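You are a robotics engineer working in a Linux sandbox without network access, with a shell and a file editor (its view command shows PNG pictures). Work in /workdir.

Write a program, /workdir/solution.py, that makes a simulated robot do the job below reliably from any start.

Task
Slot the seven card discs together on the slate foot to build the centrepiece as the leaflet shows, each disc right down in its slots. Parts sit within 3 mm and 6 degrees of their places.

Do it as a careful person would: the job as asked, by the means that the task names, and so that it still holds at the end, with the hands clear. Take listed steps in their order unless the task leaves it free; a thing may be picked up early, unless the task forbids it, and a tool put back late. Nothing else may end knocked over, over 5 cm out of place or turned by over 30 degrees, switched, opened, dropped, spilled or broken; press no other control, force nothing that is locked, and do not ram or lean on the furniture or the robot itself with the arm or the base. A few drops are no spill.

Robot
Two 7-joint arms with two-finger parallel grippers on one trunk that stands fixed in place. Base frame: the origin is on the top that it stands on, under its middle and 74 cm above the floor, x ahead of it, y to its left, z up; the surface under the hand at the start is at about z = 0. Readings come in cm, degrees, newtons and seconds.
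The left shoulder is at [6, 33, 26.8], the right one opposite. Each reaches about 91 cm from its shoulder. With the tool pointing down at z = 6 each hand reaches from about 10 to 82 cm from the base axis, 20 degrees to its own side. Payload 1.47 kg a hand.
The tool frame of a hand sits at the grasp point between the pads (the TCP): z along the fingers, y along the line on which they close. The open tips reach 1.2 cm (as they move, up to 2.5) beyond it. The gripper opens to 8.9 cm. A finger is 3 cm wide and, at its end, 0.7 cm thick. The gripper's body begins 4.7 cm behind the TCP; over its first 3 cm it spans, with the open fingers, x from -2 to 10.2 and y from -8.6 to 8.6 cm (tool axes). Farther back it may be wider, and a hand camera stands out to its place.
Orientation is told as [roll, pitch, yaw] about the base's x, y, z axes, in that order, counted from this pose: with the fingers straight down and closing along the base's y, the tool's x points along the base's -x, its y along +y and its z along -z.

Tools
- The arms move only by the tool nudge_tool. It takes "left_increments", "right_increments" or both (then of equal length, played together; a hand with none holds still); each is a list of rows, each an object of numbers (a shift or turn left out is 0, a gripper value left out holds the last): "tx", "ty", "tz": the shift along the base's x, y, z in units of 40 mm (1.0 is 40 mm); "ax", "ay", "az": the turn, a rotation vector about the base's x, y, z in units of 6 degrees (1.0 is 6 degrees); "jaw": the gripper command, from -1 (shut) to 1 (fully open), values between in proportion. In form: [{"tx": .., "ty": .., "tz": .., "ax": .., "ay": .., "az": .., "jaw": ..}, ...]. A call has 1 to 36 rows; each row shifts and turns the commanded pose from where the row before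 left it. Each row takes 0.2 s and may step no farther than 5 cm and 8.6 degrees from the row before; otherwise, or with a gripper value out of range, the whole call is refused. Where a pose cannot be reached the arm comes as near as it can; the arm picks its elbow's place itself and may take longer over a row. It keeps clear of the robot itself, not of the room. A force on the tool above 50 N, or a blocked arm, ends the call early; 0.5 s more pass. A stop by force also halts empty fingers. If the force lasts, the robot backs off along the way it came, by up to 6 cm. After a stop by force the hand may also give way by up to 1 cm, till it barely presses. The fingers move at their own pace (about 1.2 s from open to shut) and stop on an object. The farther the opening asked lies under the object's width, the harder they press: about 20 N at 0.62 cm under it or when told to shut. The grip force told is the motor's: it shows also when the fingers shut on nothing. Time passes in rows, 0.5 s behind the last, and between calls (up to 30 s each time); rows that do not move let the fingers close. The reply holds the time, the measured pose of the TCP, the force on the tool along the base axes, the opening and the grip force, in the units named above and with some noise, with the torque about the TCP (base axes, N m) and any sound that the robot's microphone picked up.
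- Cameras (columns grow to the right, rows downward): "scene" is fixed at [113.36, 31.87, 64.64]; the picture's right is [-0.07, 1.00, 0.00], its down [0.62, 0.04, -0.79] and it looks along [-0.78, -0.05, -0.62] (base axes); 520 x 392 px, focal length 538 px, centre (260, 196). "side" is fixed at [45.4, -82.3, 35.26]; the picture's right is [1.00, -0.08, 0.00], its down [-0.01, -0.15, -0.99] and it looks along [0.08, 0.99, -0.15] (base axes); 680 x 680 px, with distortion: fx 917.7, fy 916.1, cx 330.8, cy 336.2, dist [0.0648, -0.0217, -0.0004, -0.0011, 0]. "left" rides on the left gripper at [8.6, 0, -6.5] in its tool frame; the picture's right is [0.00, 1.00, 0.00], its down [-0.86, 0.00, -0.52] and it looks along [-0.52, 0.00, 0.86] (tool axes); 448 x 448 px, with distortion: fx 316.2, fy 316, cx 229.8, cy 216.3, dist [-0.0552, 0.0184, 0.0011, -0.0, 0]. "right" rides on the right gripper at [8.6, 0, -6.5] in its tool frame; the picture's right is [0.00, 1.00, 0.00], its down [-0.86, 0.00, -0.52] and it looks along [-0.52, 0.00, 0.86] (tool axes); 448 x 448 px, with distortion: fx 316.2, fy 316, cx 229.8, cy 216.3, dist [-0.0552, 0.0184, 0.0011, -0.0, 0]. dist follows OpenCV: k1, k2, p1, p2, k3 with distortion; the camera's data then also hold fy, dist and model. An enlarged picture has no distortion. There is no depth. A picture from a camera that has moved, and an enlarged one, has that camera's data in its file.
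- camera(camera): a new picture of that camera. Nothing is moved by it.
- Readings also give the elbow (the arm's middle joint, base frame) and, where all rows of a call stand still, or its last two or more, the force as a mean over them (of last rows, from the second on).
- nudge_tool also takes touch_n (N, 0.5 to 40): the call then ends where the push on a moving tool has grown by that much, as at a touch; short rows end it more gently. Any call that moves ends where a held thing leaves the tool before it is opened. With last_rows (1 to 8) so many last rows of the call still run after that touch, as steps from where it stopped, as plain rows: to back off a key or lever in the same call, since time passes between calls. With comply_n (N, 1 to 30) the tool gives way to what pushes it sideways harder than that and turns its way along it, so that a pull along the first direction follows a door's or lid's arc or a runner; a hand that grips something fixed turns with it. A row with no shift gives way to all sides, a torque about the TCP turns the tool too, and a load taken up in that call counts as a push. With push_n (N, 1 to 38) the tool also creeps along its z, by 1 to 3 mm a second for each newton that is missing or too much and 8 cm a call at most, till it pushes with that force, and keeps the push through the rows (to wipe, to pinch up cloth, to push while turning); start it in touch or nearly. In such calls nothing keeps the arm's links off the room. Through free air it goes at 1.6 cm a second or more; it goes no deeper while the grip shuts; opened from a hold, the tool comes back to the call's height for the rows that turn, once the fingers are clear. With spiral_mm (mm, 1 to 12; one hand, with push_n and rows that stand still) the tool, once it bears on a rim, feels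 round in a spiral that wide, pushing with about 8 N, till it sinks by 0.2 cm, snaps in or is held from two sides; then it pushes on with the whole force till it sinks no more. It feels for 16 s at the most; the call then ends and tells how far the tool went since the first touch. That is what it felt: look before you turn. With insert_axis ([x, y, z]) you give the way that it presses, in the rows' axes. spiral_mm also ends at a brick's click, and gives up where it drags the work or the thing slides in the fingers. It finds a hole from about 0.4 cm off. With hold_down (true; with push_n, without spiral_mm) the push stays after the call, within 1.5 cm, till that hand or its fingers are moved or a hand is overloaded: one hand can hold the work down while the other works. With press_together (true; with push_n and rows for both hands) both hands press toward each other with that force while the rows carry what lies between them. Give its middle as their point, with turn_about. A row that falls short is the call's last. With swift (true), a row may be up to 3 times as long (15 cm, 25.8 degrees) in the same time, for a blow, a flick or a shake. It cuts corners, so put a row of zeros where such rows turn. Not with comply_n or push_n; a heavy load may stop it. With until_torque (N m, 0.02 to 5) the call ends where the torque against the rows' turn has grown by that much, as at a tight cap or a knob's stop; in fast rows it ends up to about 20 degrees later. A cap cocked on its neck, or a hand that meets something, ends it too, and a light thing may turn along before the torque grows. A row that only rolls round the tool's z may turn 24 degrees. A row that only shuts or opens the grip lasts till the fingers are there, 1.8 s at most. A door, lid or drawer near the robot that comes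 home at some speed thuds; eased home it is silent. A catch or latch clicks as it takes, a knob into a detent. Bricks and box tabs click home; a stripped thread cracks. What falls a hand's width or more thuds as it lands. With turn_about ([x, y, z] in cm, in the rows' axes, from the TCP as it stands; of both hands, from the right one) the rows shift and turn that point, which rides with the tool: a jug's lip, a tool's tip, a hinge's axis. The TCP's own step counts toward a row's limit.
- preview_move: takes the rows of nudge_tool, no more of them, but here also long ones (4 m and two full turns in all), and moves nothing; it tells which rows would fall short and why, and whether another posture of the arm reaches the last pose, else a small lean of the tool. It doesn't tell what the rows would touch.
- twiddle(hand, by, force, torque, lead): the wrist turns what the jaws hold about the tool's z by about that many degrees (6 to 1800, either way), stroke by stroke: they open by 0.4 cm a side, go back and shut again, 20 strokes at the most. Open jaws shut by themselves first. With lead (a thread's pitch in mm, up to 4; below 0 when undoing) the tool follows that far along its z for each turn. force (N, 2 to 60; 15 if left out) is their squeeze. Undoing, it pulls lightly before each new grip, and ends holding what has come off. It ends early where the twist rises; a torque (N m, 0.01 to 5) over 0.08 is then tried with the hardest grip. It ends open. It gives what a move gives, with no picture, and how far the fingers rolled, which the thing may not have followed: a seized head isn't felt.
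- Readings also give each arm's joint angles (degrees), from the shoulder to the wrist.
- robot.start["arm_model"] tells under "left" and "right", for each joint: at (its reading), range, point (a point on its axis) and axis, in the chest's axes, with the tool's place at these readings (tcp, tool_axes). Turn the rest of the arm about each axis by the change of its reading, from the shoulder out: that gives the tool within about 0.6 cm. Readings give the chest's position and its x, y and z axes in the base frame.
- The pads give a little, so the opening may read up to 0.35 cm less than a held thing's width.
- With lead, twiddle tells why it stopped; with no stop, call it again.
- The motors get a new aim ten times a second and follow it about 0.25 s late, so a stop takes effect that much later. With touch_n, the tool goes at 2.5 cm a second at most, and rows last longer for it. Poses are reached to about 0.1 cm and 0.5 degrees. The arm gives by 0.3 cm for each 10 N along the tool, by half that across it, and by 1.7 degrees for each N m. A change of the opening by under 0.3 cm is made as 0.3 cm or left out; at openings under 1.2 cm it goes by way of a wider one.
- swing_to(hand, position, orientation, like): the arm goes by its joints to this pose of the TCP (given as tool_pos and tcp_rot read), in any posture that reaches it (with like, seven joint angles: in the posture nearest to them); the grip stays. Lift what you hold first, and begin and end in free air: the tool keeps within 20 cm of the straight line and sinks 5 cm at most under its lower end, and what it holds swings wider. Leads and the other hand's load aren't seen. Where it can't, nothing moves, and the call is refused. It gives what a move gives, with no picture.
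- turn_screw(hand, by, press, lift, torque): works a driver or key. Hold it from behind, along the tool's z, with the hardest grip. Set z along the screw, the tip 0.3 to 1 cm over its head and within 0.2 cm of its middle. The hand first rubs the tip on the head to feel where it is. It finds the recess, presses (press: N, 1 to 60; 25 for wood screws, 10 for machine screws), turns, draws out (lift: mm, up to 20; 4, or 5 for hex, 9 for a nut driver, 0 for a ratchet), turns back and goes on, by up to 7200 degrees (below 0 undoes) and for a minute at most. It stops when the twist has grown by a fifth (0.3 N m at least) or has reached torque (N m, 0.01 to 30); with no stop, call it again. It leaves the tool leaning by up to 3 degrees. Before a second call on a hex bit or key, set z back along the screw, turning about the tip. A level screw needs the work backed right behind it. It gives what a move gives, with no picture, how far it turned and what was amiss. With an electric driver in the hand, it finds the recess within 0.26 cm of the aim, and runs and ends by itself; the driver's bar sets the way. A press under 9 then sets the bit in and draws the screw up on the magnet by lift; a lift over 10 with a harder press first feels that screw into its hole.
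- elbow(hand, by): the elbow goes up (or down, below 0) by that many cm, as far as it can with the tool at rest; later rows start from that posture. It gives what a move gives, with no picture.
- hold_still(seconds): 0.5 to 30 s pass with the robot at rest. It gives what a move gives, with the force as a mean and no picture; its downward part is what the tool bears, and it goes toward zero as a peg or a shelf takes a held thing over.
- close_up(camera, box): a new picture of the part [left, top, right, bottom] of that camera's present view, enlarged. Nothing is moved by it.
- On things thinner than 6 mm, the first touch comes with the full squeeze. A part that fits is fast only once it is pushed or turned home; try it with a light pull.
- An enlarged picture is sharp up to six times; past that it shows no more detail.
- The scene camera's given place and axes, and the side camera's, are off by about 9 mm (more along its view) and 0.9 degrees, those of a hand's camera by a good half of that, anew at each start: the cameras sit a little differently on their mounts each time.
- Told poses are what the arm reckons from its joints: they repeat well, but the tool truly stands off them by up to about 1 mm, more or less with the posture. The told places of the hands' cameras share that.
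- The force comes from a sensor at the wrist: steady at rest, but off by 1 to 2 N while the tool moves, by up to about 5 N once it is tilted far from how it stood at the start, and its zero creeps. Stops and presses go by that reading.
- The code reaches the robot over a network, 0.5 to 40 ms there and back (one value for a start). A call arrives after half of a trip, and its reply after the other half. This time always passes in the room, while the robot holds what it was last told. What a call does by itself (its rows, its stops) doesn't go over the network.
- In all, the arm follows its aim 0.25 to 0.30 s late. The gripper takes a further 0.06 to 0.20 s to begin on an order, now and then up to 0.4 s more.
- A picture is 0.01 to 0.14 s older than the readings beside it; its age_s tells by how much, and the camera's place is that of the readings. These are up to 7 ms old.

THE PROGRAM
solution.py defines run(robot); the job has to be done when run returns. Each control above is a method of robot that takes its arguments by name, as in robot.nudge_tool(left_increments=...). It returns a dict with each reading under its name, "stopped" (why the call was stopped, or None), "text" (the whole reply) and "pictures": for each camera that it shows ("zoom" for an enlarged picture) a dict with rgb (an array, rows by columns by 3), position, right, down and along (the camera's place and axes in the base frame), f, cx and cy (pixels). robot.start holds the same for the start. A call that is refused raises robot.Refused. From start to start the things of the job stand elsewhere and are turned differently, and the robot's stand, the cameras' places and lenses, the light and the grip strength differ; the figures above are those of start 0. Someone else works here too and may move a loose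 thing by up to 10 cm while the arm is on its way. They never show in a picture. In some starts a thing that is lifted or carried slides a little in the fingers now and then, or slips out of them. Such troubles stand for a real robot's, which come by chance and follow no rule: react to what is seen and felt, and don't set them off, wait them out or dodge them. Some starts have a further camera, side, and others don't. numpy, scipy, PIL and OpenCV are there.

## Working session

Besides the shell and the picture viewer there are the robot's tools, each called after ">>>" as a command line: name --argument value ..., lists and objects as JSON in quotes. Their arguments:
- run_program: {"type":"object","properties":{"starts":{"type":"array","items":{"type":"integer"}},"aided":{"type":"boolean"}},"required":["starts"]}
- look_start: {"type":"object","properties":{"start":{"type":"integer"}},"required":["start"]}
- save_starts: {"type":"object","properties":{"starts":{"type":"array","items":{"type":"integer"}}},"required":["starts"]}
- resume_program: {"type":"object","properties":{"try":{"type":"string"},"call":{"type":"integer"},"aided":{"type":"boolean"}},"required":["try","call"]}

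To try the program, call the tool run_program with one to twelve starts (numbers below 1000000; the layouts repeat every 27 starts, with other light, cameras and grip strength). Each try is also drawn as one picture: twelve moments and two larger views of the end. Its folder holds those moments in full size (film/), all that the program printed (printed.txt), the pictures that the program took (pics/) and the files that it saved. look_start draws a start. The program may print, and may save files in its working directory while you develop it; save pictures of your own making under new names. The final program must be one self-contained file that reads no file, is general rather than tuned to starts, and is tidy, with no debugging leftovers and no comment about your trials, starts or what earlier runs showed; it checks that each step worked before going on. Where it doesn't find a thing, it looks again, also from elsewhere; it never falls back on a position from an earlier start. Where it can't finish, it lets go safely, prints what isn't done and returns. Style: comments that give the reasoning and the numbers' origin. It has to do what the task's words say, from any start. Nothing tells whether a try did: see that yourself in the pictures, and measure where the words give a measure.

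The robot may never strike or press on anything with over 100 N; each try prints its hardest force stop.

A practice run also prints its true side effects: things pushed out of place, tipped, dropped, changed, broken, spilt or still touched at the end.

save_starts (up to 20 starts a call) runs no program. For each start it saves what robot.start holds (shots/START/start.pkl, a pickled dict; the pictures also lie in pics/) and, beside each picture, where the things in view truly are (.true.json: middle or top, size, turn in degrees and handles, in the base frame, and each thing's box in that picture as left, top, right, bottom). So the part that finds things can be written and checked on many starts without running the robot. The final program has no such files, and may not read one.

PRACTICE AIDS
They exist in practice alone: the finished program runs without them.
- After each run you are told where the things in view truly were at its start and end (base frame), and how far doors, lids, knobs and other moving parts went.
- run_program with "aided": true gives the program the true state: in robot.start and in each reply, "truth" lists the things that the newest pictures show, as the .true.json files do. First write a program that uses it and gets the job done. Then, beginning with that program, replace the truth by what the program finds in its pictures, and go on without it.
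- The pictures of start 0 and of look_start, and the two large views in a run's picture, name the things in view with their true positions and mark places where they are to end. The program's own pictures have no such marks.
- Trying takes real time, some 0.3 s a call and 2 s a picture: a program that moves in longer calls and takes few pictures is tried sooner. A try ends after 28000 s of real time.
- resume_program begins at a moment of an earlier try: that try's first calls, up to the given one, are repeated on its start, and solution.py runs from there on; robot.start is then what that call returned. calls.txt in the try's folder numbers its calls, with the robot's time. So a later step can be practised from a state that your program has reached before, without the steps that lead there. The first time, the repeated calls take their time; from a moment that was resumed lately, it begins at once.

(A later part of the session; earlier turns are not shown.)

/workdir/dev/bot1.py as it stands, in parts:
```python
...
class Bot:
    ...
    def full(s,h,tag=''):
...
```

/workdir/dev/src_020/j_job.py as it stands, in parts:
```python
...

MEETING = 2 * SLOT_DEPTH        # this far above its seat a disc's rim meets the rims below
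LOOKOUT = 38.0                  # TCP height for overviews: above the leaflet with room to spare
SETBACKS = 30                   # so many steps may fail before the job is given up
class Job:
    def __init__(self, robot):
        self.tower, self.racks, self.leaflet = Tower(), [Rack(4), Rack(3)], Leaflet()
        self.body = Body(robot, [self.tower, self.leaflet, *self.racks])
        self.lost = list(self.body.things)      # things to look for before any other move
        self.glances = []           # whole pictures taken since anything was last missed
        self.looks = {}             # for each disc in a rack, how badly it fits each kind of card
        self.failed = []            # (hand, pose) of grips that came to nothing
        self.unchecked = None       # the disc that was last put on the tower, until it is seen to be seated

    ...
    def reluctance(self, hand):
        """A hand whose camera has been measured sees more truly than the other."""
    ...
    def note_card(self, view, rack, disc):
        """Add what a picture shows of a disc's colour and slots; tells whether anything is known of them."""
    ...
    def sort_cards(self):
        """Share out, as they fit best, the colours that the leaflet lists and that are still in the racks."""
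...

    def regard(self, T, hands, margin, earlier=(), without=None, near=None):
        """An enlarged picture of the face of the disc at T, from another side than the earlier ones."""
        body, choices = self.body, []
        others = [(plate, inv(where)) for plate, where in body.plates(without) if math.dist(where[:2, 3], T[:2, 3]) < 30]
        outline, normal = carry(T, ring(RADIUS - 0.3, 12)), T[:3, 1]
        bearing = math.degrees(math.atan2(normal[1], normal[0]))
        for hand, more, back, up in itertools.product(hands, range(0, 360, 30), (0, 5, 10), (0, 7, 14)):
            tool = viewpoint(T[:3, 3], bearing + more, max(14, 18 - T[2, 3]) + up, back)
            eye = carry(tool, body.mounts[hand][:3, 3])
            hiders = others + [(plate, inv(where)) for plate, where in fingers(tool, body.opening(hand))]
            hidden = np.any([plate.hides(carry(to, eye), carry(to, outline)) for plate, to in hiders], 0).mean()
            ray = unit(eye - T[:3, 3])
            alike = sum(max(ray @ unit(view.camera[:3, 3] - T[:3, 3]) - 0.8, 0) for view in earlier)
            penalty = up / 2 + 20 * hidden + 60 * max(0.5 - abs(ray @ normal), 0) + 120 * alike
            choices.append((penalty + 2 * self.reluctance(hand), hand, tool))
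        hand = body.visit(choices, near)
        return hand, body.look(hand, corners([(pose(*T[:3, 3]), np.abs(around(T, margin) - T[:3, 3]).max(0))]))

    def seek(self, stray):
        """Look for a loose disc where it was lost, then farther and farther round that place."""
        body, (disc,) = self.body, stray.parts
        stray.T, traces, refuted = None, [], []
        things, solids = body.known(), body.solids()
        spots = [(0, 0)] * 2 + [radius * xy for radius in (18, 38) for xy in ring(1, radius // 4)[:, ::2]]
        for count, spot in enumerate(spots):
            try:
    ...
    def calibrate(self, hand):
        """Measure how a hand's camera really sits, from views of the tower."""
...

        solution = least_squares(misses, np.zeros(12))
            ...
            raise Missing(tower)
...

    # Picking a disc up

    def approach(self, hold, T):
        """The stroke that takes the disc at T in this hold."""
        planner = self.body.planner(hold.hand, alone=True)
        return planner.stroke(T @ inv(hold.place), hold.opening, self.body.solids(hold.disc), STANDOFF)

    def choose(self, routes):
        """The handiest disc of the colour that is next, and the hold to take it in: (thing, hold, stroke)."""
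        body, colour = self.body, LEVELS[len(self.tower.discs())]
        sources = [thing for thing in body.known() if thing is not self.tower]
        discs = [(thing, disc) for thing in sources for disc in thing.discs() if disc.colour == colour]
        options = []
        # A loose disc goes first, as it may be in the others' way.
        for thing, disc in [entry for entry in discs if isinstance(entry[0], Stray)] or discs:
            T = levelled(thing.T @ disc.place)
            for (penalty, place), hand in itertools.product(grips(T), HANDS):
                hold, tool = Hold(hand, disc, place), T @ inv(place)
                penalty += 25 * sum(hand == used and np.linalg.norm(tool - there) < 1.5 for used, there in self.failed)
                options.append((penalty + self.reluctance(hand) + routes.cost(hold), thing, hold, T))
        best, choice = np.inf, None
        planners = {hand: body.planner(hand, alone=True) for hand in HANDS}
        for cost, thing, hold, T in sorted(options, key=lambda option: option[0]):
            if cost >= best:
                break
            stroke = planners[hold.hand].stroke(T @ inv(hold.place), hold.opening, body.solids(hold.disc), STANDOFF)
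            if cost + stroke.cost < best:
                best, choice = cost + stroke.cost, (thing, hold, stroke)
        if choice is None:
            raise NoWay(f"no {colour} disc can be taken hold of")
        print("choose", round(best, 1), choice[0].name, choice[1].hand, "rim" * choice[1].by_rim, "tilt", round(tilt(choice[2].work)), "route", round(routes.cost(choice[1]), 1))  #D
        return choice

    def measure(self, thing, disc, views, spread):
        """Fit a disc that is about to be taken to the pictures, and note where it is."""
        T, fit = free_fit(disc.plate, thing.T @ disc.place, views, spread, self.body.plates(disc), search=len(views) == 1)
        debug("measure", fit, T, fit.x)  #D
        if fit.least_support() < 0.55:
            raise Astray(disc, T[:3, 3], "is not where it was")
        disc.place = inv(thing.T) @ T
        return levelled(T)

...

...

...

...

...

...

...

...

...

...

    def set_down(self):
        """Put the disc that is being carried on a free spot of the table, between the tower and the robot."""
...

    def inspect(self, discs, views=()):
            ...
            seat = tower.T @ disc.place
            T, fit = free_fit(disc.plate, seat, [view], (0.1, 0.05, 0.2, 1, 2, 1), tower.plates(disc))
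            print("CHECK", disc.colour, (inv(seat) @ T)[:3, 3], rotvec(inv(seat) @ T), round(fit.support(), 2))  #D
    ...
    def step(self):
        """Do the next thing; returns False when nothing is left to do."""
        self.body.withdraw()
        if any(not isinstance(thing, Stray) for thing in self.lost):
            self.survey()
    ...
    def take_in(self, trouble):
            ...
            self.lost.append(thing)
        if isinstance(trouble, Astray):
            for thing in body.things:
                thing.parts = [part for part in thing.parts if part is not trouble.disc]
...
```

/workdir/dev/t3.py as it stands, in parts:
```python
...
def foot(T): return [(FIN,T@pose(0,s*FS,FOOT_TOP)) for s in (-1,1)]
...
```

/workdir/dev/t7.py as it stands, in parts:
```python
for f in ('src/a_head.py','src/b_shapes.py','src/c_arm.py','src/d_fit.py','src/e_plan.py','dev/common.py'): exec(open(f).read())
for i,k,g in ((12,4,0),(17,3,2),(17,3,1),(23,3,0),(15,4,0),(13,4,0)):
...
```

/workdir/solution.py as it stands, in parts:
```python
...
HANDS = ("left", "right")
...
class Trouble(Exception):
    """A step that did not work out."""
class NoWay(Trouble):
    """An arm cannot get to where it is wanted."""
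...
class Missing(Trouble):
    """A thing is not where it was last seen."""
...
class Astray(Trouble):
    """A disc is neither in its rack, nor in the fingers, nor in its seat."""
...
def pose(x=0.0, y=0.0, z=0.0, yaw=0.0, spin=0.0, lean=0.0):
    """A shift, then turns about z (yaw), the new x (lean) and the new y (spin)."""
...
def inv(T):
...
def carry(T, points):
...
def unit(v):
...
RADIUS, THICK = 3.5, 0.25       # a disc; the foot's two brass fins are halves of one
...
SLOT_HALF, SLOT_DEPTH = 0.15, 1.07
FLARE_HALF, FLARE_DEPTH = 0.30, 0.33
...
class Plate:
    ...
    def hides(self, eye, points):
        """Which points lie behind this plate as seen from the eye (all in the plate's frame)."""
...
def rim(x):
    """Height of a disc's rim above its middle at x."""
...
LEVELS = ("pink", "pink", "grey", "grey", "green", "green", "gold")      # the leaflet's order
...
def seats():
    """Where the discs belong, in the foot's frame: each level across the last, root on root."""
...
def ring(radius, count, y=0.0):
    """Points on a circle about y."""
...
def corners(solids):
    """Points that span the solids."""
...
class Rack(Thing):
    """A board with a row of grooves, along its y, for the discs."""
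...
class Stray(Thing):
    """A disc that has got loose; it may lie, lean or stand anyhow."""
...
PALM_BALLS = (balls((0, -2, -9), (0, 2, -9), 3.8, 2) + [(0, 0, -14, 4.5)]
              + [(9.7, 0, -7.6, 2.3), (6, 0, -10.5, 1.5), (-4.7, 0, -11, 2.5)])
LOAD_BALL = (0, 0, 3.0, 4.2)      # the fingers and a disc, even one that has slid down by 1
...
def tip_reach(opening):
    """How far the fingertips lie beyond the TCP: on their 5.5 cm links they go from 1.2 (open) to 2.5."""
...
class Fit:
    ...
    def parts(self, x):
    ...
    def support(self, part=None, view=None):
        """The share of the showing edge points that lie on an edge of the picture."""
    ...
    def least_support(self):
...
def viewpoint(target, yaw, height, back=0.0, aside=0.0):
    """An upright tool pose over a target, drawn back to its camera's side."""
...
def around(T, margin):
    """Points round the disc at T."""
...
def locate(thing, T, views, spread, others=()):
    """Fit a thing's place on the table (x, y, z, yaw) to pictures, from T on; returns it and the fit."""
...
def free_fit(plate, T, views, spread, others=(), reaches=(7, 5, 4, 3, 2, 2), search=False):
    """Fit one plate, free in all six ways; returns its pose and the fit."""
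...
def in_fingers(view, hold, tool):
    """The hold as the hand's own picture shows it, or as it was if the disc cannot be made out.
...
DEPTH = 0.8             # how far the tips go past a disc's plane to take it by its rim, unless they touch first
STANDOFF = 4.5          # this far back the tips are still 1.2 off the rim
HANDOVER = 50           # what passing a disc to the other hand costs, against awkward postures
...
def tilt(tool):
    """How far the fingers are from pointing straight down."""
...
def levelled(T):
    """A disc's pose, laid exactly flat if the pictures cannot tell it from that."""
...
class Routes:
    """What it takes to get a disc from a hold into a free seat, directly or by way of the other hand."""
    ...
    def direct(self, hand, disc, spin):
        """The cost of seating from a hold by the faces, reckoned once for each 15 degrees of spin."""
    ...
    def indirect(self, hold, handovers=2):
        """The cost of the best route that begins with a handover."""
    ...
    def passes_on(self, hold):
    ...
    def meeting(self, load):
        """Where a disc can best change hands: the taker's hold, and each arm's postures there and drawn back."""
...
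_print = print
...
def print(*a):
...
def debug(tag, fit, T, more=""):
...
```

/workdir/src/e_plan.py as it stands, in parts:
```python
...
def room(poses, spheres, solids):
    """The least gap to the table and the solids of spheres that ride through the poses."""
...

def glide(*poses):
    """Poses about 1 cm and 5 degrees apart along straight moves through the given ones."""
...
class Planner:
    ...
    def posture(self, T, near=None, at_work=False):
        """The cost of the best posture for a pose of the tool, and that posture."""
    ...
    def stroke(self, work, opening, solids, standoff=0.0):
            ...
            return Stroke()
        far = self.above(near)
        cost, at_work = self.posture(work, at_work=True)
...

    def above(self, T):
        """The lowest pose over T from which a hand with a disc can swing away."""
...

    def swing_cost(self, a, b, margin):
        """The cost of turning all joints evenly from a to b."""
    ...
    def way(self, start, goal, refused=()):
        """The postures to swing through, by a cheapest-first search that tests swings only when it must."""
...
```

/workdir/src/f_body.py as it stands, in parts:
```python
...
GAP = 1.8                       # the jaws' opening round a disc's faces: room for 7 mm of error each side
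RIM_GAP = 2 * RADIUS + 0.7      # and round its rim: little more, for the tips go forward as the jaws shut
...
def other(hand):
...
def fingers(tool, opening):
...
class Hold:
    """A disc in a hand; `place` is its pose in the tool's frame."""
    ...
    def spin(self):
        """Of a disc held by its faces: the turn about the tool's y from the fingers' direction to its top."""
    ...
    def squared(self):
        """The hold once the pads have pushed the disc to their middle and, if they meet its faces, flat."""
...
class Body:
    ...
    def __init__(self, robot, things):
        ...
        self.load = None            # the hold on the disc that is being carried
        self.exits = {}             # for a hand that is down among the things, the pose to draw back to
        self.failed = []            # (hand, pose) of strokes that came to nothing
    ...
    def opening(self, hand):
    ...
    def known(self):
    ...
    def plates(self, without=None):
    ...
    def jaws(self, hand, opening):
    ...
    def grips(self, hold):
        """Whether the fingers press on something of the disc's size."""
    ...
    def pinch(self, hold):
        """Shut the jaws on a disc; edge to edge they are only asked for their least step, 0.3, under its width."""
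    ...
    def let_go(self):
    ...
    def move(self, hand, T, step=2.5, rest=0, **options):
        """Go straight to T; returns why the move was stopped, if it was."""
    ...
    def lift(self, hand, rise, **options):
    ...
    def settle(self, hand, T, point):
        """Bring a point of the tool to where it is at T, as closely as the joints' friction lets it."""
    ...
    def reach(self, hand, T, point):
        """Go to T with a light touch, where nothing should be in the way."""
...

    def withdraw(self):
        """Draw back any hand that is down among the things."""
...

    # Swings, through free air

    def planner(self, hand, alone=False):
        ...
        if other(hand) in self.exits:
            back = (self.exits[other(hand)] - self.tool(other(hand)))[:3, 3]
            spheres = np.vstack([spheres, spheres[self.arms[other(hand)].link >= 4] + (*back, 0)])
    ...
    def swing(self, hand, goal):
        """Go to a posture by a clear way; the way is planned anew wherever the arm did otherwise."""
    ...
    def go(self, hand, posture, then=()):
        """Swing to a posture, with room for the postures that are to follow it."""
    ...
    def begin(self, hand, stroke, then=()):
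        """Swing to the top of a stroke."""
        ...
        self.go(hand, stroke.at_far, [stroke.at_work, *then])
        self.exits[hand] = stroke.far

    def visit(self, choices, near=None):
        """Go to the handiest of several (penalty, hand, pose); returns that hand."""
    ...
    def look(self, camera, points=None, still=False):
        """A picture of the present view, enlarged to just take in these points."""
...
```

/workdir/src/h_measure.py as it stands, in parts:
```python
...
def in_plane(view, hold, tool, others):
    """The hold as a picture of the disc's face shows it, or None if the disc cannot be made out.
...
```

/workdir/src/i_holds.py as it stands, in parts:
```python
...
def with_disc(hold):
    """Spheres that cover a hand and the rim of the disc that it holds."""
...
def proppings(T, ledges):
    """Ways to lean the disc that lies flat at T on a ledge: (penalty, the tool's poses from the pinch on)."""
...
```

```bash
cd /workdir && python3 - <<'EOF'
def sub(f, a, b):
    s=open(f).read()
    assert s.count(a)==1, (f, a, s.count(a))
    open(f,'w').write(s.replace(a,b))
def between(f, a, b, new):
    s=open(f).read()
    i=s.index(a); j=s.index(b,i)
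    open(f,'w').write(s[:i]+new+s[j:])

f='src/e_plan.py'
between(f,'    def above(self, T):','    def swing_cost','')
sub(f,'far = self.above(near)','far = above(near, self.solids)')
sub(f,'def glide(*poses):','''def above(T, solids):
    """The lowest pose over T from which a hand with a disc can swing away."""
    hand = np.array([*PALM_BALLS, LOAD_BALL])
    return next(far for far in (pose(z=rise) @ T for rise in itertools.count(3)) if room([far], hand, solids) > 2.8)


def glide(*poses):''')

f='src/f_body.py'
sub(f,'''# for a hand that is down among the things, the pose to draw back to''','''# for a hand that is at work, the pose to draw back to; None for straight up''')
between(f,'    def withdraw(self):','    # Swings, through','''    def exit(self, hand):
        return above(self.tool(hand), self.solids()) if self.exits[hand] is None else self.exits[hand]

    def withdraw(self):
        """Draw back any hand that is at work."""
        for hand in list(self.exits):
            far = self.exit(hand)
            if self.move(hand, far):        # a disc that has just been lost can end a move once more
                self.move(hand, far)
            del self.exits[hand]

''')
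sub(f,"(self.exits[other(hand)] - self.tool(other(hand)))","(self.exit(other(hand)) - self.tool(other(hand)))")
sub(f,"        self.exits[hand] = stroke.far\n","        self.exits[hand] = None\n")

f='src/j_job.py'
sub(f,'''MEETING = 2 * SLOT_DEPTH        # this far above its seat a disc's rim meets the rims below
''','''HOVER = 3.0                     # a disc waits this far above its seat; its rim meets those below at 2.1 to 2.4
STANDS = 1.6                    # from here down it is half a centimetre into the slots below, and stands by itself
''')
sub(f,'''        self.failed = []            # (hand, pose) of grips that came to nothing
''','''        self.trying = None          # (hand, pose) of the stroke that the present step has chosen
''')
between(f,'    def regard(self','    def seek(self','''    def regard(self, T, hands, margin, earlier=(), without=None, near=None):
        """An enlarged picture of the face of the disc at T, from another side than the earlier ones."""
        body, choices = self.body, []
        others = [(plate, inv(where)) for plate, where in body.plates(without) if math.dist(where[:2, 3], T[:2, 3]) < 30]
        outline, normal = carry(T, ring(RADIUS - 0.3, 12)), T[:3, 1]
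        bearing = math.degrees(math.atan2(normal[1], normal[0]))
        # Over a disc that the other hand is at, there is only room farther off and aslant.
        stances = list(itertools.product([5], (16, 28, 40), (0, 25, 45)) if body.exits else
                       itertools.product((0, 5, 10), (0, 7, 14), [0]))
        for hand in hands:
            arm = body.spheres(other(hand))[:-1 if body.exits else 0]
            for more, (back, up, slant) in itertools.product(range(0, 360, 30), stances):
                tool = viewpoint(T[:3, 3], bearing + more, max(14, 18 - T[2, 3]) + up, back, slant=slant)
                eye = carry(tool, body.mounts[hand][:3, 3])
                hiders = others + [(plate, inv(where)) for plate, where in fingers(tool, body.opening(hand))]
                hidden = np.any([plate.hides(carry(to, eye), carry(to, outline)) for plate, to in hiders], 0)
                hidden |= np.any(np.linalg.norm(np.linspace(outline, eye, 20)[..., None, :] - arm[:, :3], axis=3) < arm[:, 3], (0, 2))
                ray = unit(eye - T[:3, 3])
                alike = sum(max(ray @ unit(view.camera[:3, 3] - T[:3, 3]) - 0.8, 0) for view in earlier)
                penalty = up / 2 + 30 * hidden.mean() + 80 * max(0.5 - abs(ray @ normal), 0) + 120 * alike
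                choices.append((penalty + 2 * self.reluctance(hand), hand, tool))
        hand = body.visit(choices, near)
        return hand, body.look(hand, corners([(pose(*T[:3, 3]), np.abs(around(T, margin) - T[:3, 3]).max(0))]))

''')
between(f,'    # Picking a disc up','    def set_down(self)','''    # Picking a disc up

    def choose(self, discs, routes):
        """The handiest of the (thing, disc), and the hold to take it in: (thing, hold, stroke)."""
        body, options = self.body, []
        for thing, disc in discs:
            T = levelled(thing.T @ disc.place)
            for (penalty, place), hand in itertools.product(grips(T), HANDS):
                hold = Hold(hand, disc, place)
                options.append((penalty + self.reluctance(hand) + routes.cost(hold), thing, hold, T))
        best, choice = np.inf, None
        for cost, thing, hold, T in sorted(options, key=lambda option: option[0]):
            if cost >= best:
                break
            stroke = routes.planners[hold.hand].stroke(T @ inv(hold.place), hold.opening, body.solids(hold.disc), STANDOFF)
            if cost + stroke.cost < best:
                best, choice = cost + stroke.cost, (thing, hold, stroke)
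        if choice is None:
            raise NoWay(f"no {discs[0][1].colour} disc can be taken hold of")
        print("choose", round(best, 1), choice[0].name, choice[1].hand, "rim" * choice[1].by_rim, "tilt", round(tilt(choice[2].work)), "route", round(routes.cost(choice[1]), 1))  #D
        return choice

    def measure(self, thing, disc, views, spread):
        """Fit a disc that is about to be taken to the pictures, and note where it is; tells whether it is there."""
        T, fit = free_fit(disc.plate, thing.T @ disc.place, views, spread, self.body.plates(disc), search=len(views) == 1)
        debug("measure", fit, T, fit.x)  #D
        if fit.least_support() > 0.55:
            disc.place = inv(thing.T) @ levelled(T)
        return fit.least_support() > 0.55

    def take(self, thing, hold, stroke, then=()):
        """Close the fingers on a disc; tells whether it has, as a close look may show it to be of another colour."""
        body, hand, disc, colour = self.body, hold.hand, hold.disc, hold.disc.colour
        self.trying = hand, stroke.work
        self.calibrate(hand)
        # Seen by its face, a disc shows where it is in its plane and how it is spun.
        views = [self.regard(thing.T @ disc.place, [hand], 2.0, without=disc, near=stroke.at_far)[1]]
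        if thing in self.racks:
            found, fit = locate(thing, thing.T, views, (1.5, 1.5, 0.2, 4))
            if fit.support() < 0.4:
                raise Missing(thing)
            thing.T = found
        if not self.measure(thing, disc, views, (0.4, 0.4, 0.3, 3, 4, 3)):
            raise Astray(disc, (thing.T @ disc.place)[:3, 3], "is not where it was")
        if thing in self.racks:
            self.note_card(views[0], thing, disc)
            self.sort_cards()
            if disc.colour != colour:
                return False
        T, middle = thing.T @ disc.place, hold.place[:3, 3]
        stroke = body.planner(hand, alone=True).stroke(T @ inv(hold.place), hold.opening, body.solids(disc), STANDOFF)
        body.jaws(hand, hold.opening)
        body.begin(hand, stroke, then)
        # From just before it, it shows where the fingers have to go, and that it is still there.
        body.reach(hand, stroke.near, middle)
        views.append(body.look(hand, around(T, 1.0)))
        if not self.measure(thing, disc, views, (0.15, 0.15, 0.1, 1, 2, 1)):
            raise Trouble(f"the {colour} disc has moved")
        T = thing.T @ disc.place
        body.reach(hand, T @ inv(hold.place), middle)
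        if hold.by_rim:
            body.move(hand, body.tool(hand) @ pose(z=DEPTH - tip_reach(hold.width) + middle[2]), step=0.2, touch_n=3)
        body.pinch(hold)
        thing.parts.remove(disc)
        if isinstance(thing, Stray):
            body.things.remove(thing)
        body.load = Hold(hand, disc, inv(body.tool(hand)) @ T).squared()
        return True

    def fetch(self):
        """Pick up a disc of the colour that is next; a loose one goes first, as it may be in the others' way."""
        body, colour = self.body, LEVELS[len(self.tower.discs())]
        discs = [(thing, disc) for thing in body.known() if thing is not self.tower for disc in thing.discs() if disc.colour == colour]
        discs = [entry for entry in discs if isinstance(entry[0], Stray)][:1] or discs
        if (discs[0][0].T @ discs[0][1].place)[2, 3] < 0.5:
            return self.prop_up(*discs[0])
        routes = Routes(body, self.tower)
        thing, hold, stroke = self.choose(discs, routes)
        # The other hand's camera too is measured before the disc is in the air, if that hand may do the seating.
        taker = other(hold.hand)
        if routes.passes_on(hold) and min(routes.direct(taker, hold.disc, spin) for spin in range(150, 211, 15)) < np.inf:
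            self.calibrate(taker)
        seating = routes.seating(hold)[1]
        if self.take(thing, hold, stroke, [seating.at_far, seating.at_work] if seating else []):
            self.lift_off()

    def lift_off(self):
        """Raise the disc that has just been taken; one that lies partly under something is first drawn out."""
        body, load = self.body, self.body.load
        tool, solids, spheres = body.tool(load.hand), body.solids(), with_disc(load)

        def merit(shift):
            path = [pose(*shift[:2], rise) @ tool for rise in np.arange(0.6, 16, 0.4)] + [pose(*shift[:2] / 2, 0.4) @ tool]
            return min(room(path, spheres, solids), 0) - np.linalg.norm(shift) / 100

        shifts = [np.zeros(2)] + [length * xy for length in (1.5, 3) for xy in ring(1, 12)[:, ::2] if load.by_rim]
        shift = pose(*max(shifts, key=merit))
        body.move(load.hand, pose(z=0.4 if shift[:2, 3].any() else 2) @ shift @ tool, touch_n=15)
        body.withdraw()

    def prop_up(self, stray, disc):
        """Lean a disc that lies flat on the edge of a rack or of the foot.

        On the table the very ends of the fingers only just get hold of its rim, so it is kept low;
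        once it leans they can reach well past the rim.
        """
        body = self.body
        T, solids = stray.T @ disc.place, body.solids(disc)
        spheres = with_disc(Hold(None, disc, pose(z=tip_reach(2 * RADIUS) - THICK / 2, lean=90)))
        planners, best, choice = {hand: body.planner(hand, alone=True) for hand in HANDS}, np.inf, None
        ledges = [ledge for thing in body.known() for ledge in thing.ledges()]
        for penalty, path in sorted(proppings(T, ledges), key=lambda option: option[0]):
            if penalty >= best:
                break
            # The poses at the two ends rule most ways out, and are quickly checked.
            if room(path[::len(path) - 1], spheres, solids) < -0.15 or room(glide(*path)[2:], spheres, solids) < 0.1:
                continue
            for hand, planner in planners.items():
                stroke = planner.stroke(path[0], RIM_GAP, solids, STANDOFF)
                more, there = planner.posture(path[-1], stroke.at_work, at_work=True) if stroke.cost < np.inf else (np.inf, None)
                if penalty + stroke.cost + more + self.reluctance(hand) < best:
                    best, choice = penalty + stroke.cost + more + self.reluctance(hand), (hand, stroke, path, there)
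        if choice is None:
            raise NoWay(f"the {stray.name} cannot be raised from the table")
        hand, stroke, path, there = choice
        print("prop", round(best, 1), hand, path[0][:3, 3], path[-1][:3, 3], len(path))  #D
        self.take(stray, Hold(hand, disc, inv(path[0]) @ levelled(T)), stroke, [there])
        body.lift(hand, 0.3)
        for tool in path[1:]:
            body.move(hand, tool)
        T = pose(z=-0.3) @ body.tool(hand) @ body.let_go().place
        body.things.append(Stray(disc, T[:3, 3], T))

    # Bringing it to its seat

    def deliver(self):
        """Seat the disc that is being carried, or pass it to the other hand if that gets it there more surely."""
        body, routes = self.body, Routes(self.body, self.tower)
        if body.load.by_rim:
            self.look_at_load()
        cost, stroke, seat, same = routes.seating(body.load)
        if cost < HANDOVER or cost < routes.indirect(body.load):
            body.load.place = body.load.place @ same
            self.trying = body.load.hand, stroke.work
            self.calibrate(body.load.hand)
            self.insert(seat, stroke)
        else:
            self.hand_over(*routes.meeting(body.load))

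    def look_at_load(self, also=np.zeros((0, 3))):
        """Measure how the disc sits in the fingers; returns the picture, which takes in some other points too."""
        body, load = self.body, self.body.load
        tool = body.tool(load.hand)
        # Of a disc held by its faces the camera sees the rim on its own side.
        strip = carry(tool, load.place[:3, 3] + [(1.6, 0, -3.2), (RADIUS, 0, 1.5)])
        view = body.look(load.hand, np.vstack([around(tool @ load.place, 0.7) if load.by_rim else strip, also]))
        if load.hand in body.camera_errors:
            body.load = in_fingers(view, load, body.tool(load.hand))
        return view

    def look_across(self, near=None, at_tower=False):
        """Measure with the other hand's camera where the disc has slid to in the fingers; tells whether that worked."""
        body, tower, load = self.body, self.tower, self.body.load
        try:
            _, view = self.regard(body.tool(load.hand) @ load.place, [other(load.hand)], 5.0, near=near)
        except NoWay:
            return False
        tool = body.tool(load.hand)
        if at_tower:
            # With the tower in the same picture, this camera's errors drop out.
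            hiders = fingers(tool, THICK) + [(load.disc.plate, tool @ load.place)]
            found, fit = locate(tower, tower.T, [view], (1, 1, 1, 2), hiders)
            if fit.support() < 0.45:
                return False
            view.camera = tower.T @ inv(found) @ view.camera
        seen = in_plane(view, load, tool, body.plates())
        body.load = seen or load
        return bool(seen)

    def hand_over(self, hold, postures):
        body, giver, taker = self.body, self.body.load.hand, hold.hand
        (there, back), (_, ready) = postures
        body.jaws(taker, GAP + 0.6)
        body.go(giver, there, [back])
        body.exits[giver] = body.tool(giver)
        # It is the same place on the disc that is taken, however the disc has slid meanwhile.
        if not body.load.by_rim and taker in body.camera_errors:
            self.look_across(ready)
        body.swing(taker, ready)
        body.exits[taker] = body.tool(taker)
        if body.load.by_rim:
            self.look_at_load()
        T = body.tool(giver) @ body.load.place
        body.move(taker, T @ inv(hold.place) @ pose(z=-STANDOFF - 1), touch_n=8)
        body.reach(taker, T @ inv(hold.place), hold.place[:3, 3])
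        body.pinch(hold)
        body.exits = {giver: body.tool(giver) @ pose(z=-12)}
        opening, body.load = body.load.opening + 1, Hold(taker, hold.disc, inv(body.tool(taker)) @ T).squared()
        body.jaws(giver, opening)
        body.withdraw()
        body.jaws(giver, GAP)

    def aim(self, seat, spread):
        """Where the seat truly is, from a picture that shows the tower beside the held disc."""
        body, tower = self.body, self.tower
        bearers, hand = tower.bearers(seat), body.load.hand
        tops = np.vstack([around(tower.T @ part.place, 0.3) for part in bearers])
        view = self.look_at_load(tops[tops[:, 2] > tops[:, 2].mean() - 1])
        held = [(body.load.disc.plate, body.tool(hand) @ body.load.place)]
        found, fit = locate(tower, tower.T, [view], (spread, spread, 0.05, 3 * spread), held)
        if fit.support() < 0.55:
            raise Missing(tower)
        tower.T, mouths = found, []
        # The discs below have some play in their own slots, so each is measured where it takes this one.
        for part in bearers:
            along = carry(inv(part.place), seat[:3, 3])[0]
            bearer, _ = free_fit(part.plate, tower.T @ part.place, [view], (0.08, 0.08, 0.03, 1.5, 0.5, 0.5), tower.plates(part) + held)
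            mouths.append(carry(inv(tower.T @ seat) @ bearer, (along, 0, rim(along) - FLARE_DEPTH)))
        print("   mouths", np.ravel(mouths), "held", body.load.place[:3, 3], round(body.load.spin(), 1))  #D
        return tower.T @ seat @ pose(*np.mean(mouths, 0)[:2])

    def lower(self, seat, berth):
        """Bring the disc over its berth, take aim anew and go down until it touches; returns the new berth."""
        body, hand = self.body, self.body.load.hand
        if body.move(hand, pose(z=HOVER) @ berth @ inv(body.load.place), touch_n=4):
            body.lift(hand, 1.0)        # it has slid down in the fingers
        berth = self.aim(seat, 0.25)
        goal = berth @ inv(body.load.place)
        body.settle(hand, pose(z=body.tool(hand)[2, 3] - goal[2, 3]) @ goal, carry(body.load.place, (0, 0, -2.5)))
        body.move(hand, pose(z=-0.35) @ goal, touch_n=4)
        print("   lowered", (body.tool(hand) - goal)[:3, 3], body.readings[hand + "_ft_force"])  #D
        return berth

    def insert(self, seat, stroke):
        body, hand = self.body, self.body.load.hand
        body.begin(hand, stroke)
        berth = self.aim(seat, 1.5)

        def off():
            """How far the disc is from its berth: along its plane, and above it."""
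            return carry(inv(berth) @ body.tool(hand), body.load.place[:3, 3])[::2]

        for tries_left in (2, 1, 0):
            berth = self.lower(seat, berth)
            # If the hand stops short, the disc has slid down in the fingers or else sits beside its slots.
            if off()[1] < 0.35 or not self.look_across(at_tower=True):
                break
            along, height = off()
            print("   across", round(along, 2), round(height, 2))  #D
            if height < 0.35 or (height < STANDS and (abs(along) < 0.08 or not tries_left)):
                break
            body.lift(hand, max(HOVER - height, 0))
        else:
            body.withdraw()
            self.set_down()
        self.unchecked = body.let_go().disc
        self.unchecked.place = seat
        self.tower.parts.append(self.unchecked)

''')
sub(f,'''            T, fit = free_fit(disc.plate, seat, [view], (0.1, 0.05, 0.2, 1, 2, 1), tower.plates(disc))''',
'''            T, fit = free_fit(disc.plate, seat, [view], (0.15, 0.05, 0.5, 1, 2, 1), tower.plates(disc), search=True)''')
sub(f,'''        self.body.withdraw()
        if any(not isinstance(thing, Stray)''','''        self.trying = None
        self.body.withdraw()
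        if any(not isinstance(thing, Stray)''')
sub(f,'''        if isinstance(trouble, Astray):
            for thing in body.things:''','''        if self.trying and not isinstance(trouble, (Bump, Missing, Astray)):
            body.failed.append(self.trying)
        if isinstance(trouble, Astray):
            for thing in body.things:''')
EOF
sh dev/mk.sh; python3 -c "
import ast,sys
src=open('/workdir/solution.py').read(); ast.parse(src)
exec(src); print([round(s[2,3],2) for s in seats()])
r=Rack(4); r.T=pose(); _print(len(r.ledges())); _print(np.array([l[:3,3] for l in r.ledges()]))
"; grep -n "SLOT_DEPTH\|root(\|MEETING\|LYING\|\.above\|self.failed\|approach" src/*.py
```

```text
12
[[  3.5   -5.5    1.6 ]
 [  3.5   -2.75   1.6 ]
 [  3.5    0.     1.6 ]
 [  3.5    2.75   1.6 ]
 [  3.5    5.5    1.6 ]
 [  0.    10.25   1.6 ]
 [ -3.5    5.5    1.6 ]
 [ -3.5    2.75   1.6 ]
 [ -3.5    0.     1.6 ]
 [ -3.5   -2.75   1.6 ]
 [ -3.5   -5.5    1.6 ]
 [ -0.   -10.25   1.6 ]]
src/e_plan.py:47:        self.failed = failed        # poses at which this hand's work has come to nothing
src/e_plan.py:105:        cost += more + 30 * max(0.5 - gap, 0) + 25 * sum(np.linalg.norm(work - there) < 1.5 for there in self.failed)
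src/f_body.py:53:        self.failed = []            # (hand, pose) of strokes that came to nothing
src/f_body.py:178:                       [there for used, there in self.failed if used == hand])
```

>>> run_program --starts '[0,1,7]' --aided true

```text
start 0: the program ran to its end; ended at 364 s after 261 calls; force stops 0; side effects: none; picture: runs/021_start0/film.png
truly, at the start (base frame, cm): slate foot middle [49.7, 31.6, 2.8], turned 47.0 degrees; slotted disc middle [42.3, 20.3, 4.2], turned 53.0 degrees; slotted disc middle [54.9, 43.0, 4.2], turned 79.0 degrees; slotted disc middle [37.9, 23.6, 4.2], turned 53.0 degrees; slotted disc middle [65.7, 41.0, 4.2], turned 79.0 degrees; slotted disc middle [46.7, 17.0, 4.2], turned 53.0 degrees; slotted disc middle [60.3, 42.0, 4.2], turned 79.0 degrees; slotted disc middle [33.5, 26.9, 4.2], turned 53.0 degrees; leaflet middle [29.9, 52.1, 13.3], turned 40.0 degrees; disc rack middle [60.3, 42.1, 0.8], turned 79.0 degrees; disc rack middle [40.1, 22.0, 0.8], turned 53.0 degrees
truly, at the end (base frame, cm): slate foot middle [49.7, 31.6, 2.8], turned 47.0 degrees; slotted disc middle [51.0, 33.0, 5.6], turned -43.0 degrees; slotted disc middle [48.3, 30.1, 5.6], turned -44.0 degrees; slotted disc middle [48.2, 33.0, 9.2], turned 46.0 degrees; slotted disc middle [51.1, 30.2, 9.2], turned 46.0 degrees; slotted disc middle [51.1, 33.1, 12.8], turned -44.0 degrees; slotted disc middle [48.3, 30.2, 12.8], turned -44.0 degrees; slotted disc middle [49.7, 31.6, 16.8], turned 46.0 degrees; disc rack middle [40.1, 22.0, 0.8], turned 53.0 degrees; disc rack middle [60.3, 42.1, 0.8], turned 80.0 degrees; leaflet middle [29.9, 52.1, 13.3], turned 40.0 degrees
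DONE 364.1
calls 261 cpu 43

start 1: the program ran to its end; ended at 532 s after 348 calls; force stops 0; side effects: none; picture: runs/021_start1/film.png
truly, at the start (base frame, cm): slate foot middle [20.8, -27.2, 2.8], turned -69.0 degrees; slotted disc middle [1.1, -18.0, 4.2], turned -50.0 degrees; slotted disc middle [35.8, -31.1, 4.2], turned -26.0 degrees; slotted disc middle [5.3, -14.5, 4.2], turned -50.0 degrees; slotted disc middle [31.0, -41.0, 4.2], turned -26.0 degrees; slotted disc middle [-3.1, -21.6, 4.2], turned -50.0 degrees; slotted disc middle [33.4, -36.1, 4.2], turned -26.0 degrees; slotted disc middle [9.5, -10.9, 4.2], turned -50.0 degrees; leaflet middle [43.9, -9.0, 13.3], turned -34.0 degrees; disc rack middle [33.5, -36.1, 0.8], turned -26.0 degrees; window handle middle [34.3, -90.0, 28.7], turned to 0.0 degrees (shut 0.0, open 90.0)
truly, at the end (base frame, cm): slate foot middle [20.9, -27.2, 2.8], turned -69.0 degrees; slotted disc middle [21.6, -29.1, 5.6], turned -159.0 degrees; slotted disc middle [20.2, -25.4, 5.6], turned 21.0 degrees; slotted disc middle [22.7, -26.5, 9.2], turned -70.0 degrees; slotted disc middle [19.0, -27.9, 9.2], turned 111.0 degrees; slotted disc middle [21.6, -29.1, 12.8], turned -159.0 degrees; slotted disc middle [20.1, -25.4, 12.8], turned 20.0 degrees; slotted disc middle [20.8, -27.2, 16.8], turned -69.0 degrees; disc rack middle [33.5, -36.1, 0.8], turned -26.0 degrees; leaflet middle [43.9, -9.0, 13.3], turned -34.0 degrees; disc rack middle [3.3, -16.2, 0.8], turned -50.0 degrees
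truly, parts that move: window handle turns from 0 (shut) to 90 (open) degrees: 0 at the start, 0 to 0 on the way, 0 at the end
Setback: the left arm falls short
DEV at call 161 244.8
Setback: the left arm found no way
DEV at call 292 451.7
DONE 532.1
calls 348 cpu 78

start 7: the program ran to its end; ended at 477 s after 328 calls; force stops 0; side effects: none; picture: runs/021_start7/film.png
truly, at the start (base frame, cm): slate foot middle [13.9, 1.9, 2.8], turned -74.0 degrees; slotted disc middle [23.1, 15.4, 4.2], turned -86.0 degrees; slotted disc middle [20.6, -16.3, 4.2], turned -84.0 degrees; slotted disc middle [28.6, 15.8, 4.2], turned -86.0 degrees; slotted disc middle [9.7, -17.5, 4.2], turned -84.0 degrees; slotted disc middle [17.7, 15.0, 4.2], turned -86.0 degrees; slotted disc middle [15.1, -16.9, 4.2], turned -84.0 degrees; slotted disc middle [34.1, 16.2, 4.2], turned -86.0 degrees; leaflet middle [51.7, 4.6, 13.3], turned -90.0 degrees; disc rack middle [25.9, 15.5, 0.8], turned -86.0 degrees; disc rack middle [15.2, -17.0, 0.8], turned -84.0 degrees
truly, at the end (base frame, cm): slate foot middle [13.9, 1.9, 2.8], turned -74.0 degrees; slotted disc middle [14.5, -0.1, 5.6], turned -164.0 degrees; slotted disc middle [13.4, 3.8, 5.6], turned 16.0 degrees; slotted disc middle [15.8, 2.4, 9.2], turned -74.0 degrees; slotted disc middle [12.0, 1.3, 9.2], turned 106.0 degrees; slotted disc middle [13.4, 3.8, 12.8], turned -165.0 degrees; slotted disc middle [14.4, 0.0, 12.8], turned 16.0 degrees; slotted disc middle [13.9, 1.9, 16.8], turned -74.0 degrees; disc rack middle [25.8, 15.5, 0.8], turned -86.0 degrees; disc rack middle [15.2, -17.0, 0.8], turned -84.0 degrees; leaflet middle [51.7, 4.6, 13.3], turned -90.0 degrees
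Setback: a gold disc has slipped out of the fingers
DEV at call 283 414.8
DONE 477.2
calls 328 cpu 63
```

```bash
cd /workdir && cat > dev/sm.sh <<'EOF'
#!/bin/sh
# short summary of runs
for r in "$@"; do for d in runs/${r}*; do echo "## $d"; grep -h "=====\|choose\|lowered\|across\|in plane\|Setback\|DEV\|CHECK\|meeting\|swing off\|STOPPED\|REFUSED\|prop \|pinch\|stray" $d/full.txt | cut -c1-150; done; done
EOF
sh dev/sm.sh 021
```

```text
## runs/021_start0
===== pink 26.4
choose 19.0 rack for 3 left  tilt 0 route 3.5
   swing off 20 [ 12.  -1. -10. 127.  -0.  54. -78.] [-23.  -0.  23.  -0.   0.   0.  -0.]
   lowered [-0.05  0.05  0.71] [0.1, -0.1, 0.0]
[16] in plane [0.15 0.   2.65] [ -0.  179.5   0. ] support [0.92] 256 
   across -0.07 0.8
CHECK pink [ 0.01 -0.02  0.02] [-0.05 -0.14  0.12] 0.89
===== pink 91.4
choose 9.5 rack for 4 left  tilt 0 route 5.4
   lowered [-0.01  0.04  1.24] [0.1, -0.2, 0.1]
[26] in plane [0.06 0.03 3.14] [ -0. 179.   0.] support [0.88] 171 
   across -0.07 0.84
   swing off 101 [-2. -1. -0. 92. -0. 90. -3.] [-19.  -0.  19.  -0.   0.  -0.  -0.]
CHECK pink [-0.01 -0.02  0.02] [-0.04 -0.23  0.11] 0.89
===== grey 145.7
choose 6.9 rack for 3 left  tilt 0 route 3.8
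   lowered [ 0.01 -0.02 -0.04] [-0.1, -0.4, 1.0]
CHECK grey [0.   0.01 0.02] [0.09 0.05 0.07] 0.88
===== grey 184.3
choose 9.9 rack for 4 left  tilt 0 route 5.5
   lowered [-0.05  0.04 -0.01] [0.2, -0.5, 0.7]
CHECK grey [-0.02 -0.04  0.04] [-0.13 -0.25 -0.12] 0.91
===== green 226.4
choose 6.8 rack for 3 left  tilt 0 route 3.5
   lowered [-0.02  0.01  1.99] [0.1, -0.1, 0.5]
[52] in plane [ 0.09 -0.04  4.71] [-180.  -179.1    0. ] support [0.88] 162 
   across 0.1 0.0
CHECK green [0.02 0.01 0.02] [-0.06  0.21 -0.58] 0.91
===== green 274.5
choose 7.7 rack for 4 left  tilt 0 route 4.1
   lowered [ 0.06 -0.04 -0.01] [-0.1, -0.4, 1.3]
CHECK green [-0.    0.03  0.03] [ 0.03  0.12 -0.19] 0.89
===== gold 322.0
choose 11.4 rack for 4 left  tilt 0 route 3.3
   lowered [-0.04 -0.08 -0.05] [0.1, -0.4, 1.0]
CHECK gold [-0.01 -0.02  0.02] [-0.    0.66 -0.2 ] 0.93
## runs/021_start1
===== pink 44.5
choose 24.4 rack for 3 left  tilt 0 route 3.3
   lowered [-0.03 -0.07 -0.02] [-0.3, 0.2, 0.7]
CHECK pink [-0.02  0.03  0.05] [-0.08 -0.17  0.42] 0.96
===== pink 108.4
choose 17.3 rack for 4 left  tilt 0 route 4.3
   REFUSED swing_to it found no way there; nothing moved
   REFUSED swing_to it found no way there; nothing moved
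   REFUSED swing_to it found no way there; nothing moved
   lowered [-0.01 -0.01  0.52] [-0.5, 0.4, 1.0]
[24] in plane [-0.01 -0.07  3.26] [ -0.  178.3   0. ] support [0.83] 201 
   across -0.03 -0.11
CHECK pink [-0.02  0.02  0.02] [-0.08 -0.19  0.18] 0.97
===== grey 182.0
choose 14.3 rack for 4 left  tilt 0 route 3.1
   lowered [-0.05 -0.05 -0.06] [0.4, -0.3, 0.7]
CHECK grey [ 0.01 -0.01 -0.01] [ 0.07  0.08 -0.35] 0.95
===== grey 226.1
choose 49.9 rack for 3 left  tilt 30 route 25.3
Setback: the left arm falls short
DEV at call 161 244.8
===== grey 245.9
choose 52.7 rack for 3 right  tilt 13 route 31.5
   lowered [-0.05  0.06  1.63] [-0.2, -0.2, 1.7]
   swing off 208 [137.   2. -42.  31. -47. 101. -40.] [-35.  -0.  38.  -0.  -3.   1.   1.]
[49] in plane [ 0.06 -0.03  3.19] [  -0.  -167.7    0. ] support [0.78] 212 
   across 0.03 1.1
CHECK grey [-0.02  0.07  0.1 ] [-0.24  0.04 -0.07] 0.82
===== green 353.9
choose 16.3 rack for 3 right  tilt 0 route 9.8
   lowered [-0.02  0.01  0.42] [0.3, 0.1, 1.0]
[59] in plane [-0.13  0.01  3.09] [-180.   178.3    0. ] support [0.85] 148 
   across -0.13 -0.02
CHECK green [-0.   -0.03  0.04] [ 0.13  0.29 -0.03] 0.92
===== green 402.1
choose 17.1 rack for 4 left  tilt 0 route 4.8
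   REFUSED swing_to it found no way there; nothing moved
   REFUSED swing_to it found no way there; nothing moved
   REFUSED swing_to it found no way there; nothing moved
Setback: the left arm found no way
DEV at call 292 451.7
   lowered [-0.04 -0.07  0.03] [-0.2, -0.1, 1.7]
CHECK green [ 0.   -0.06  0.07] [0.07 0.49 0.04] 0.9
===== gold 477.2
choose 9.4 rack for 4 left  tilt 0 route 3.1
   lowered [ 0.01 -0.04  1.04] [-0.3, -0.2, 1.4]
[77] in plane [ 0.09 -0.05  2.89] [  -0.  -178.2    0. ] support [0.96] 169 
   across -0.11 0.84
   lowered [ 0.01 -0.07  0.06] [-0.3, -0.4, 1.3]
CHECK gold [ 0.02 -0.05  0.06] [ 0.25 -0.13 -0.02] 0.89
## runs/021_start7
===== pink 41.4
choose 27.2 rack for 4 right  tilt 0 route 12.0
   lowered [0.01 0.01 0.8 ] [-0.1, -0.4, -0.3]
[16] in plane [-0.   -0.02  2.64] [  -0.  -179.9    0. ] support [0.86] 203 
   across -0.04 0.87
CHECK pink [-0.01  0.02 -0.03] [-0.03  0.03 -0.11] 0.96
===== pink 111.1
choose 22.3 rack for 3 left  tilt 0 route 7.0
   lowered [ 0.02 -0.03 -0.04] [-0.3, 0.2, 0.6]
CHECK pink [-0.01  0.01 -0.01] [-0.1   0.01  0.04] 0.92
===== grey 188.5
choose 7.5 rack for 4 right  tilt 0 route 4.2
   lowered [ 0.02 -0.04  0.02] [-0.2, -0.8, 0.4]
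CHECK grey [0.01 0.01 0.01] [0.18 0.12 0.03] 0.95
===== grey 231.5
choose 56.0 rack for 3 left  tilt 0 route 29.6
   lowered [-0.01  0.02  1.76] [-0.4, 0.0, 0.5]
[47] in plane [-0.11 -0.07  4.3 ] [-180.  176.    0.] support [0.78] 160 
   across -0.14 0.16
CHECK grey [ 0.01 -0.02 -0.01] [-0.13  0.03  0.04] 0.92
===== green 285.0
choose 6.9 rack for 4 right  tilt 0 route 3.5
   lowered [ 0.04 -0.01  0.73] [-0.2, -0.3, -0.3]
[57] in plane [-0.13  0.03  2.67] [180.  179.5   0. ] support [0.81] 154 
   across -0.2 0.8
   lowered [-0.02  0.02 -0.04] [0.2, -0.2, 0.2]
CHECK green [ 0. -0.  0.] [ 0.01  0.06 -0.29] 0.94
===== green 346.8
choose 7.5 rack for 3 left  tilt 0 route 4.2
   lowered [0.1  0.02 0.44] [-0.5, 0.1, 1.2]
[69] in plane [-0.09 -0.    3.17] [ 180.  -179.7    0. ] support [0.86] 174 
   across 0.05 0.02
CHECK green [ 0.02 -0.01 -0.03] [-0.03 -0.04 -0.32] 0.97
===== gold 393.5
choose 7.4 rack for 4 right  tilt 0 route 4.3
   STOPPED 283 nudge_tool stopped in row 2 (right hand): the held thing left the tool; the commanded pose is now the measured one
Setback: a gold disc has slipped out of the fingers
DEV at call 283 414.8
[77] stray [34.11 16.21  4.17] [93.9  2.7 -0.1] support [0.9, 0.92] 428 [-1.   -0.07 -0.  ]
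===== gold 431.4
choose 8.6 loose gold disc right  tilt 3 route 4.3
   lowered [ 0.05  0.07 -0.03] [-0.1, -0.6, 0.3]
CHECK gold [ 0.03 -0.01  0.01] [-0.11  0.32  0.28] 0.98
```

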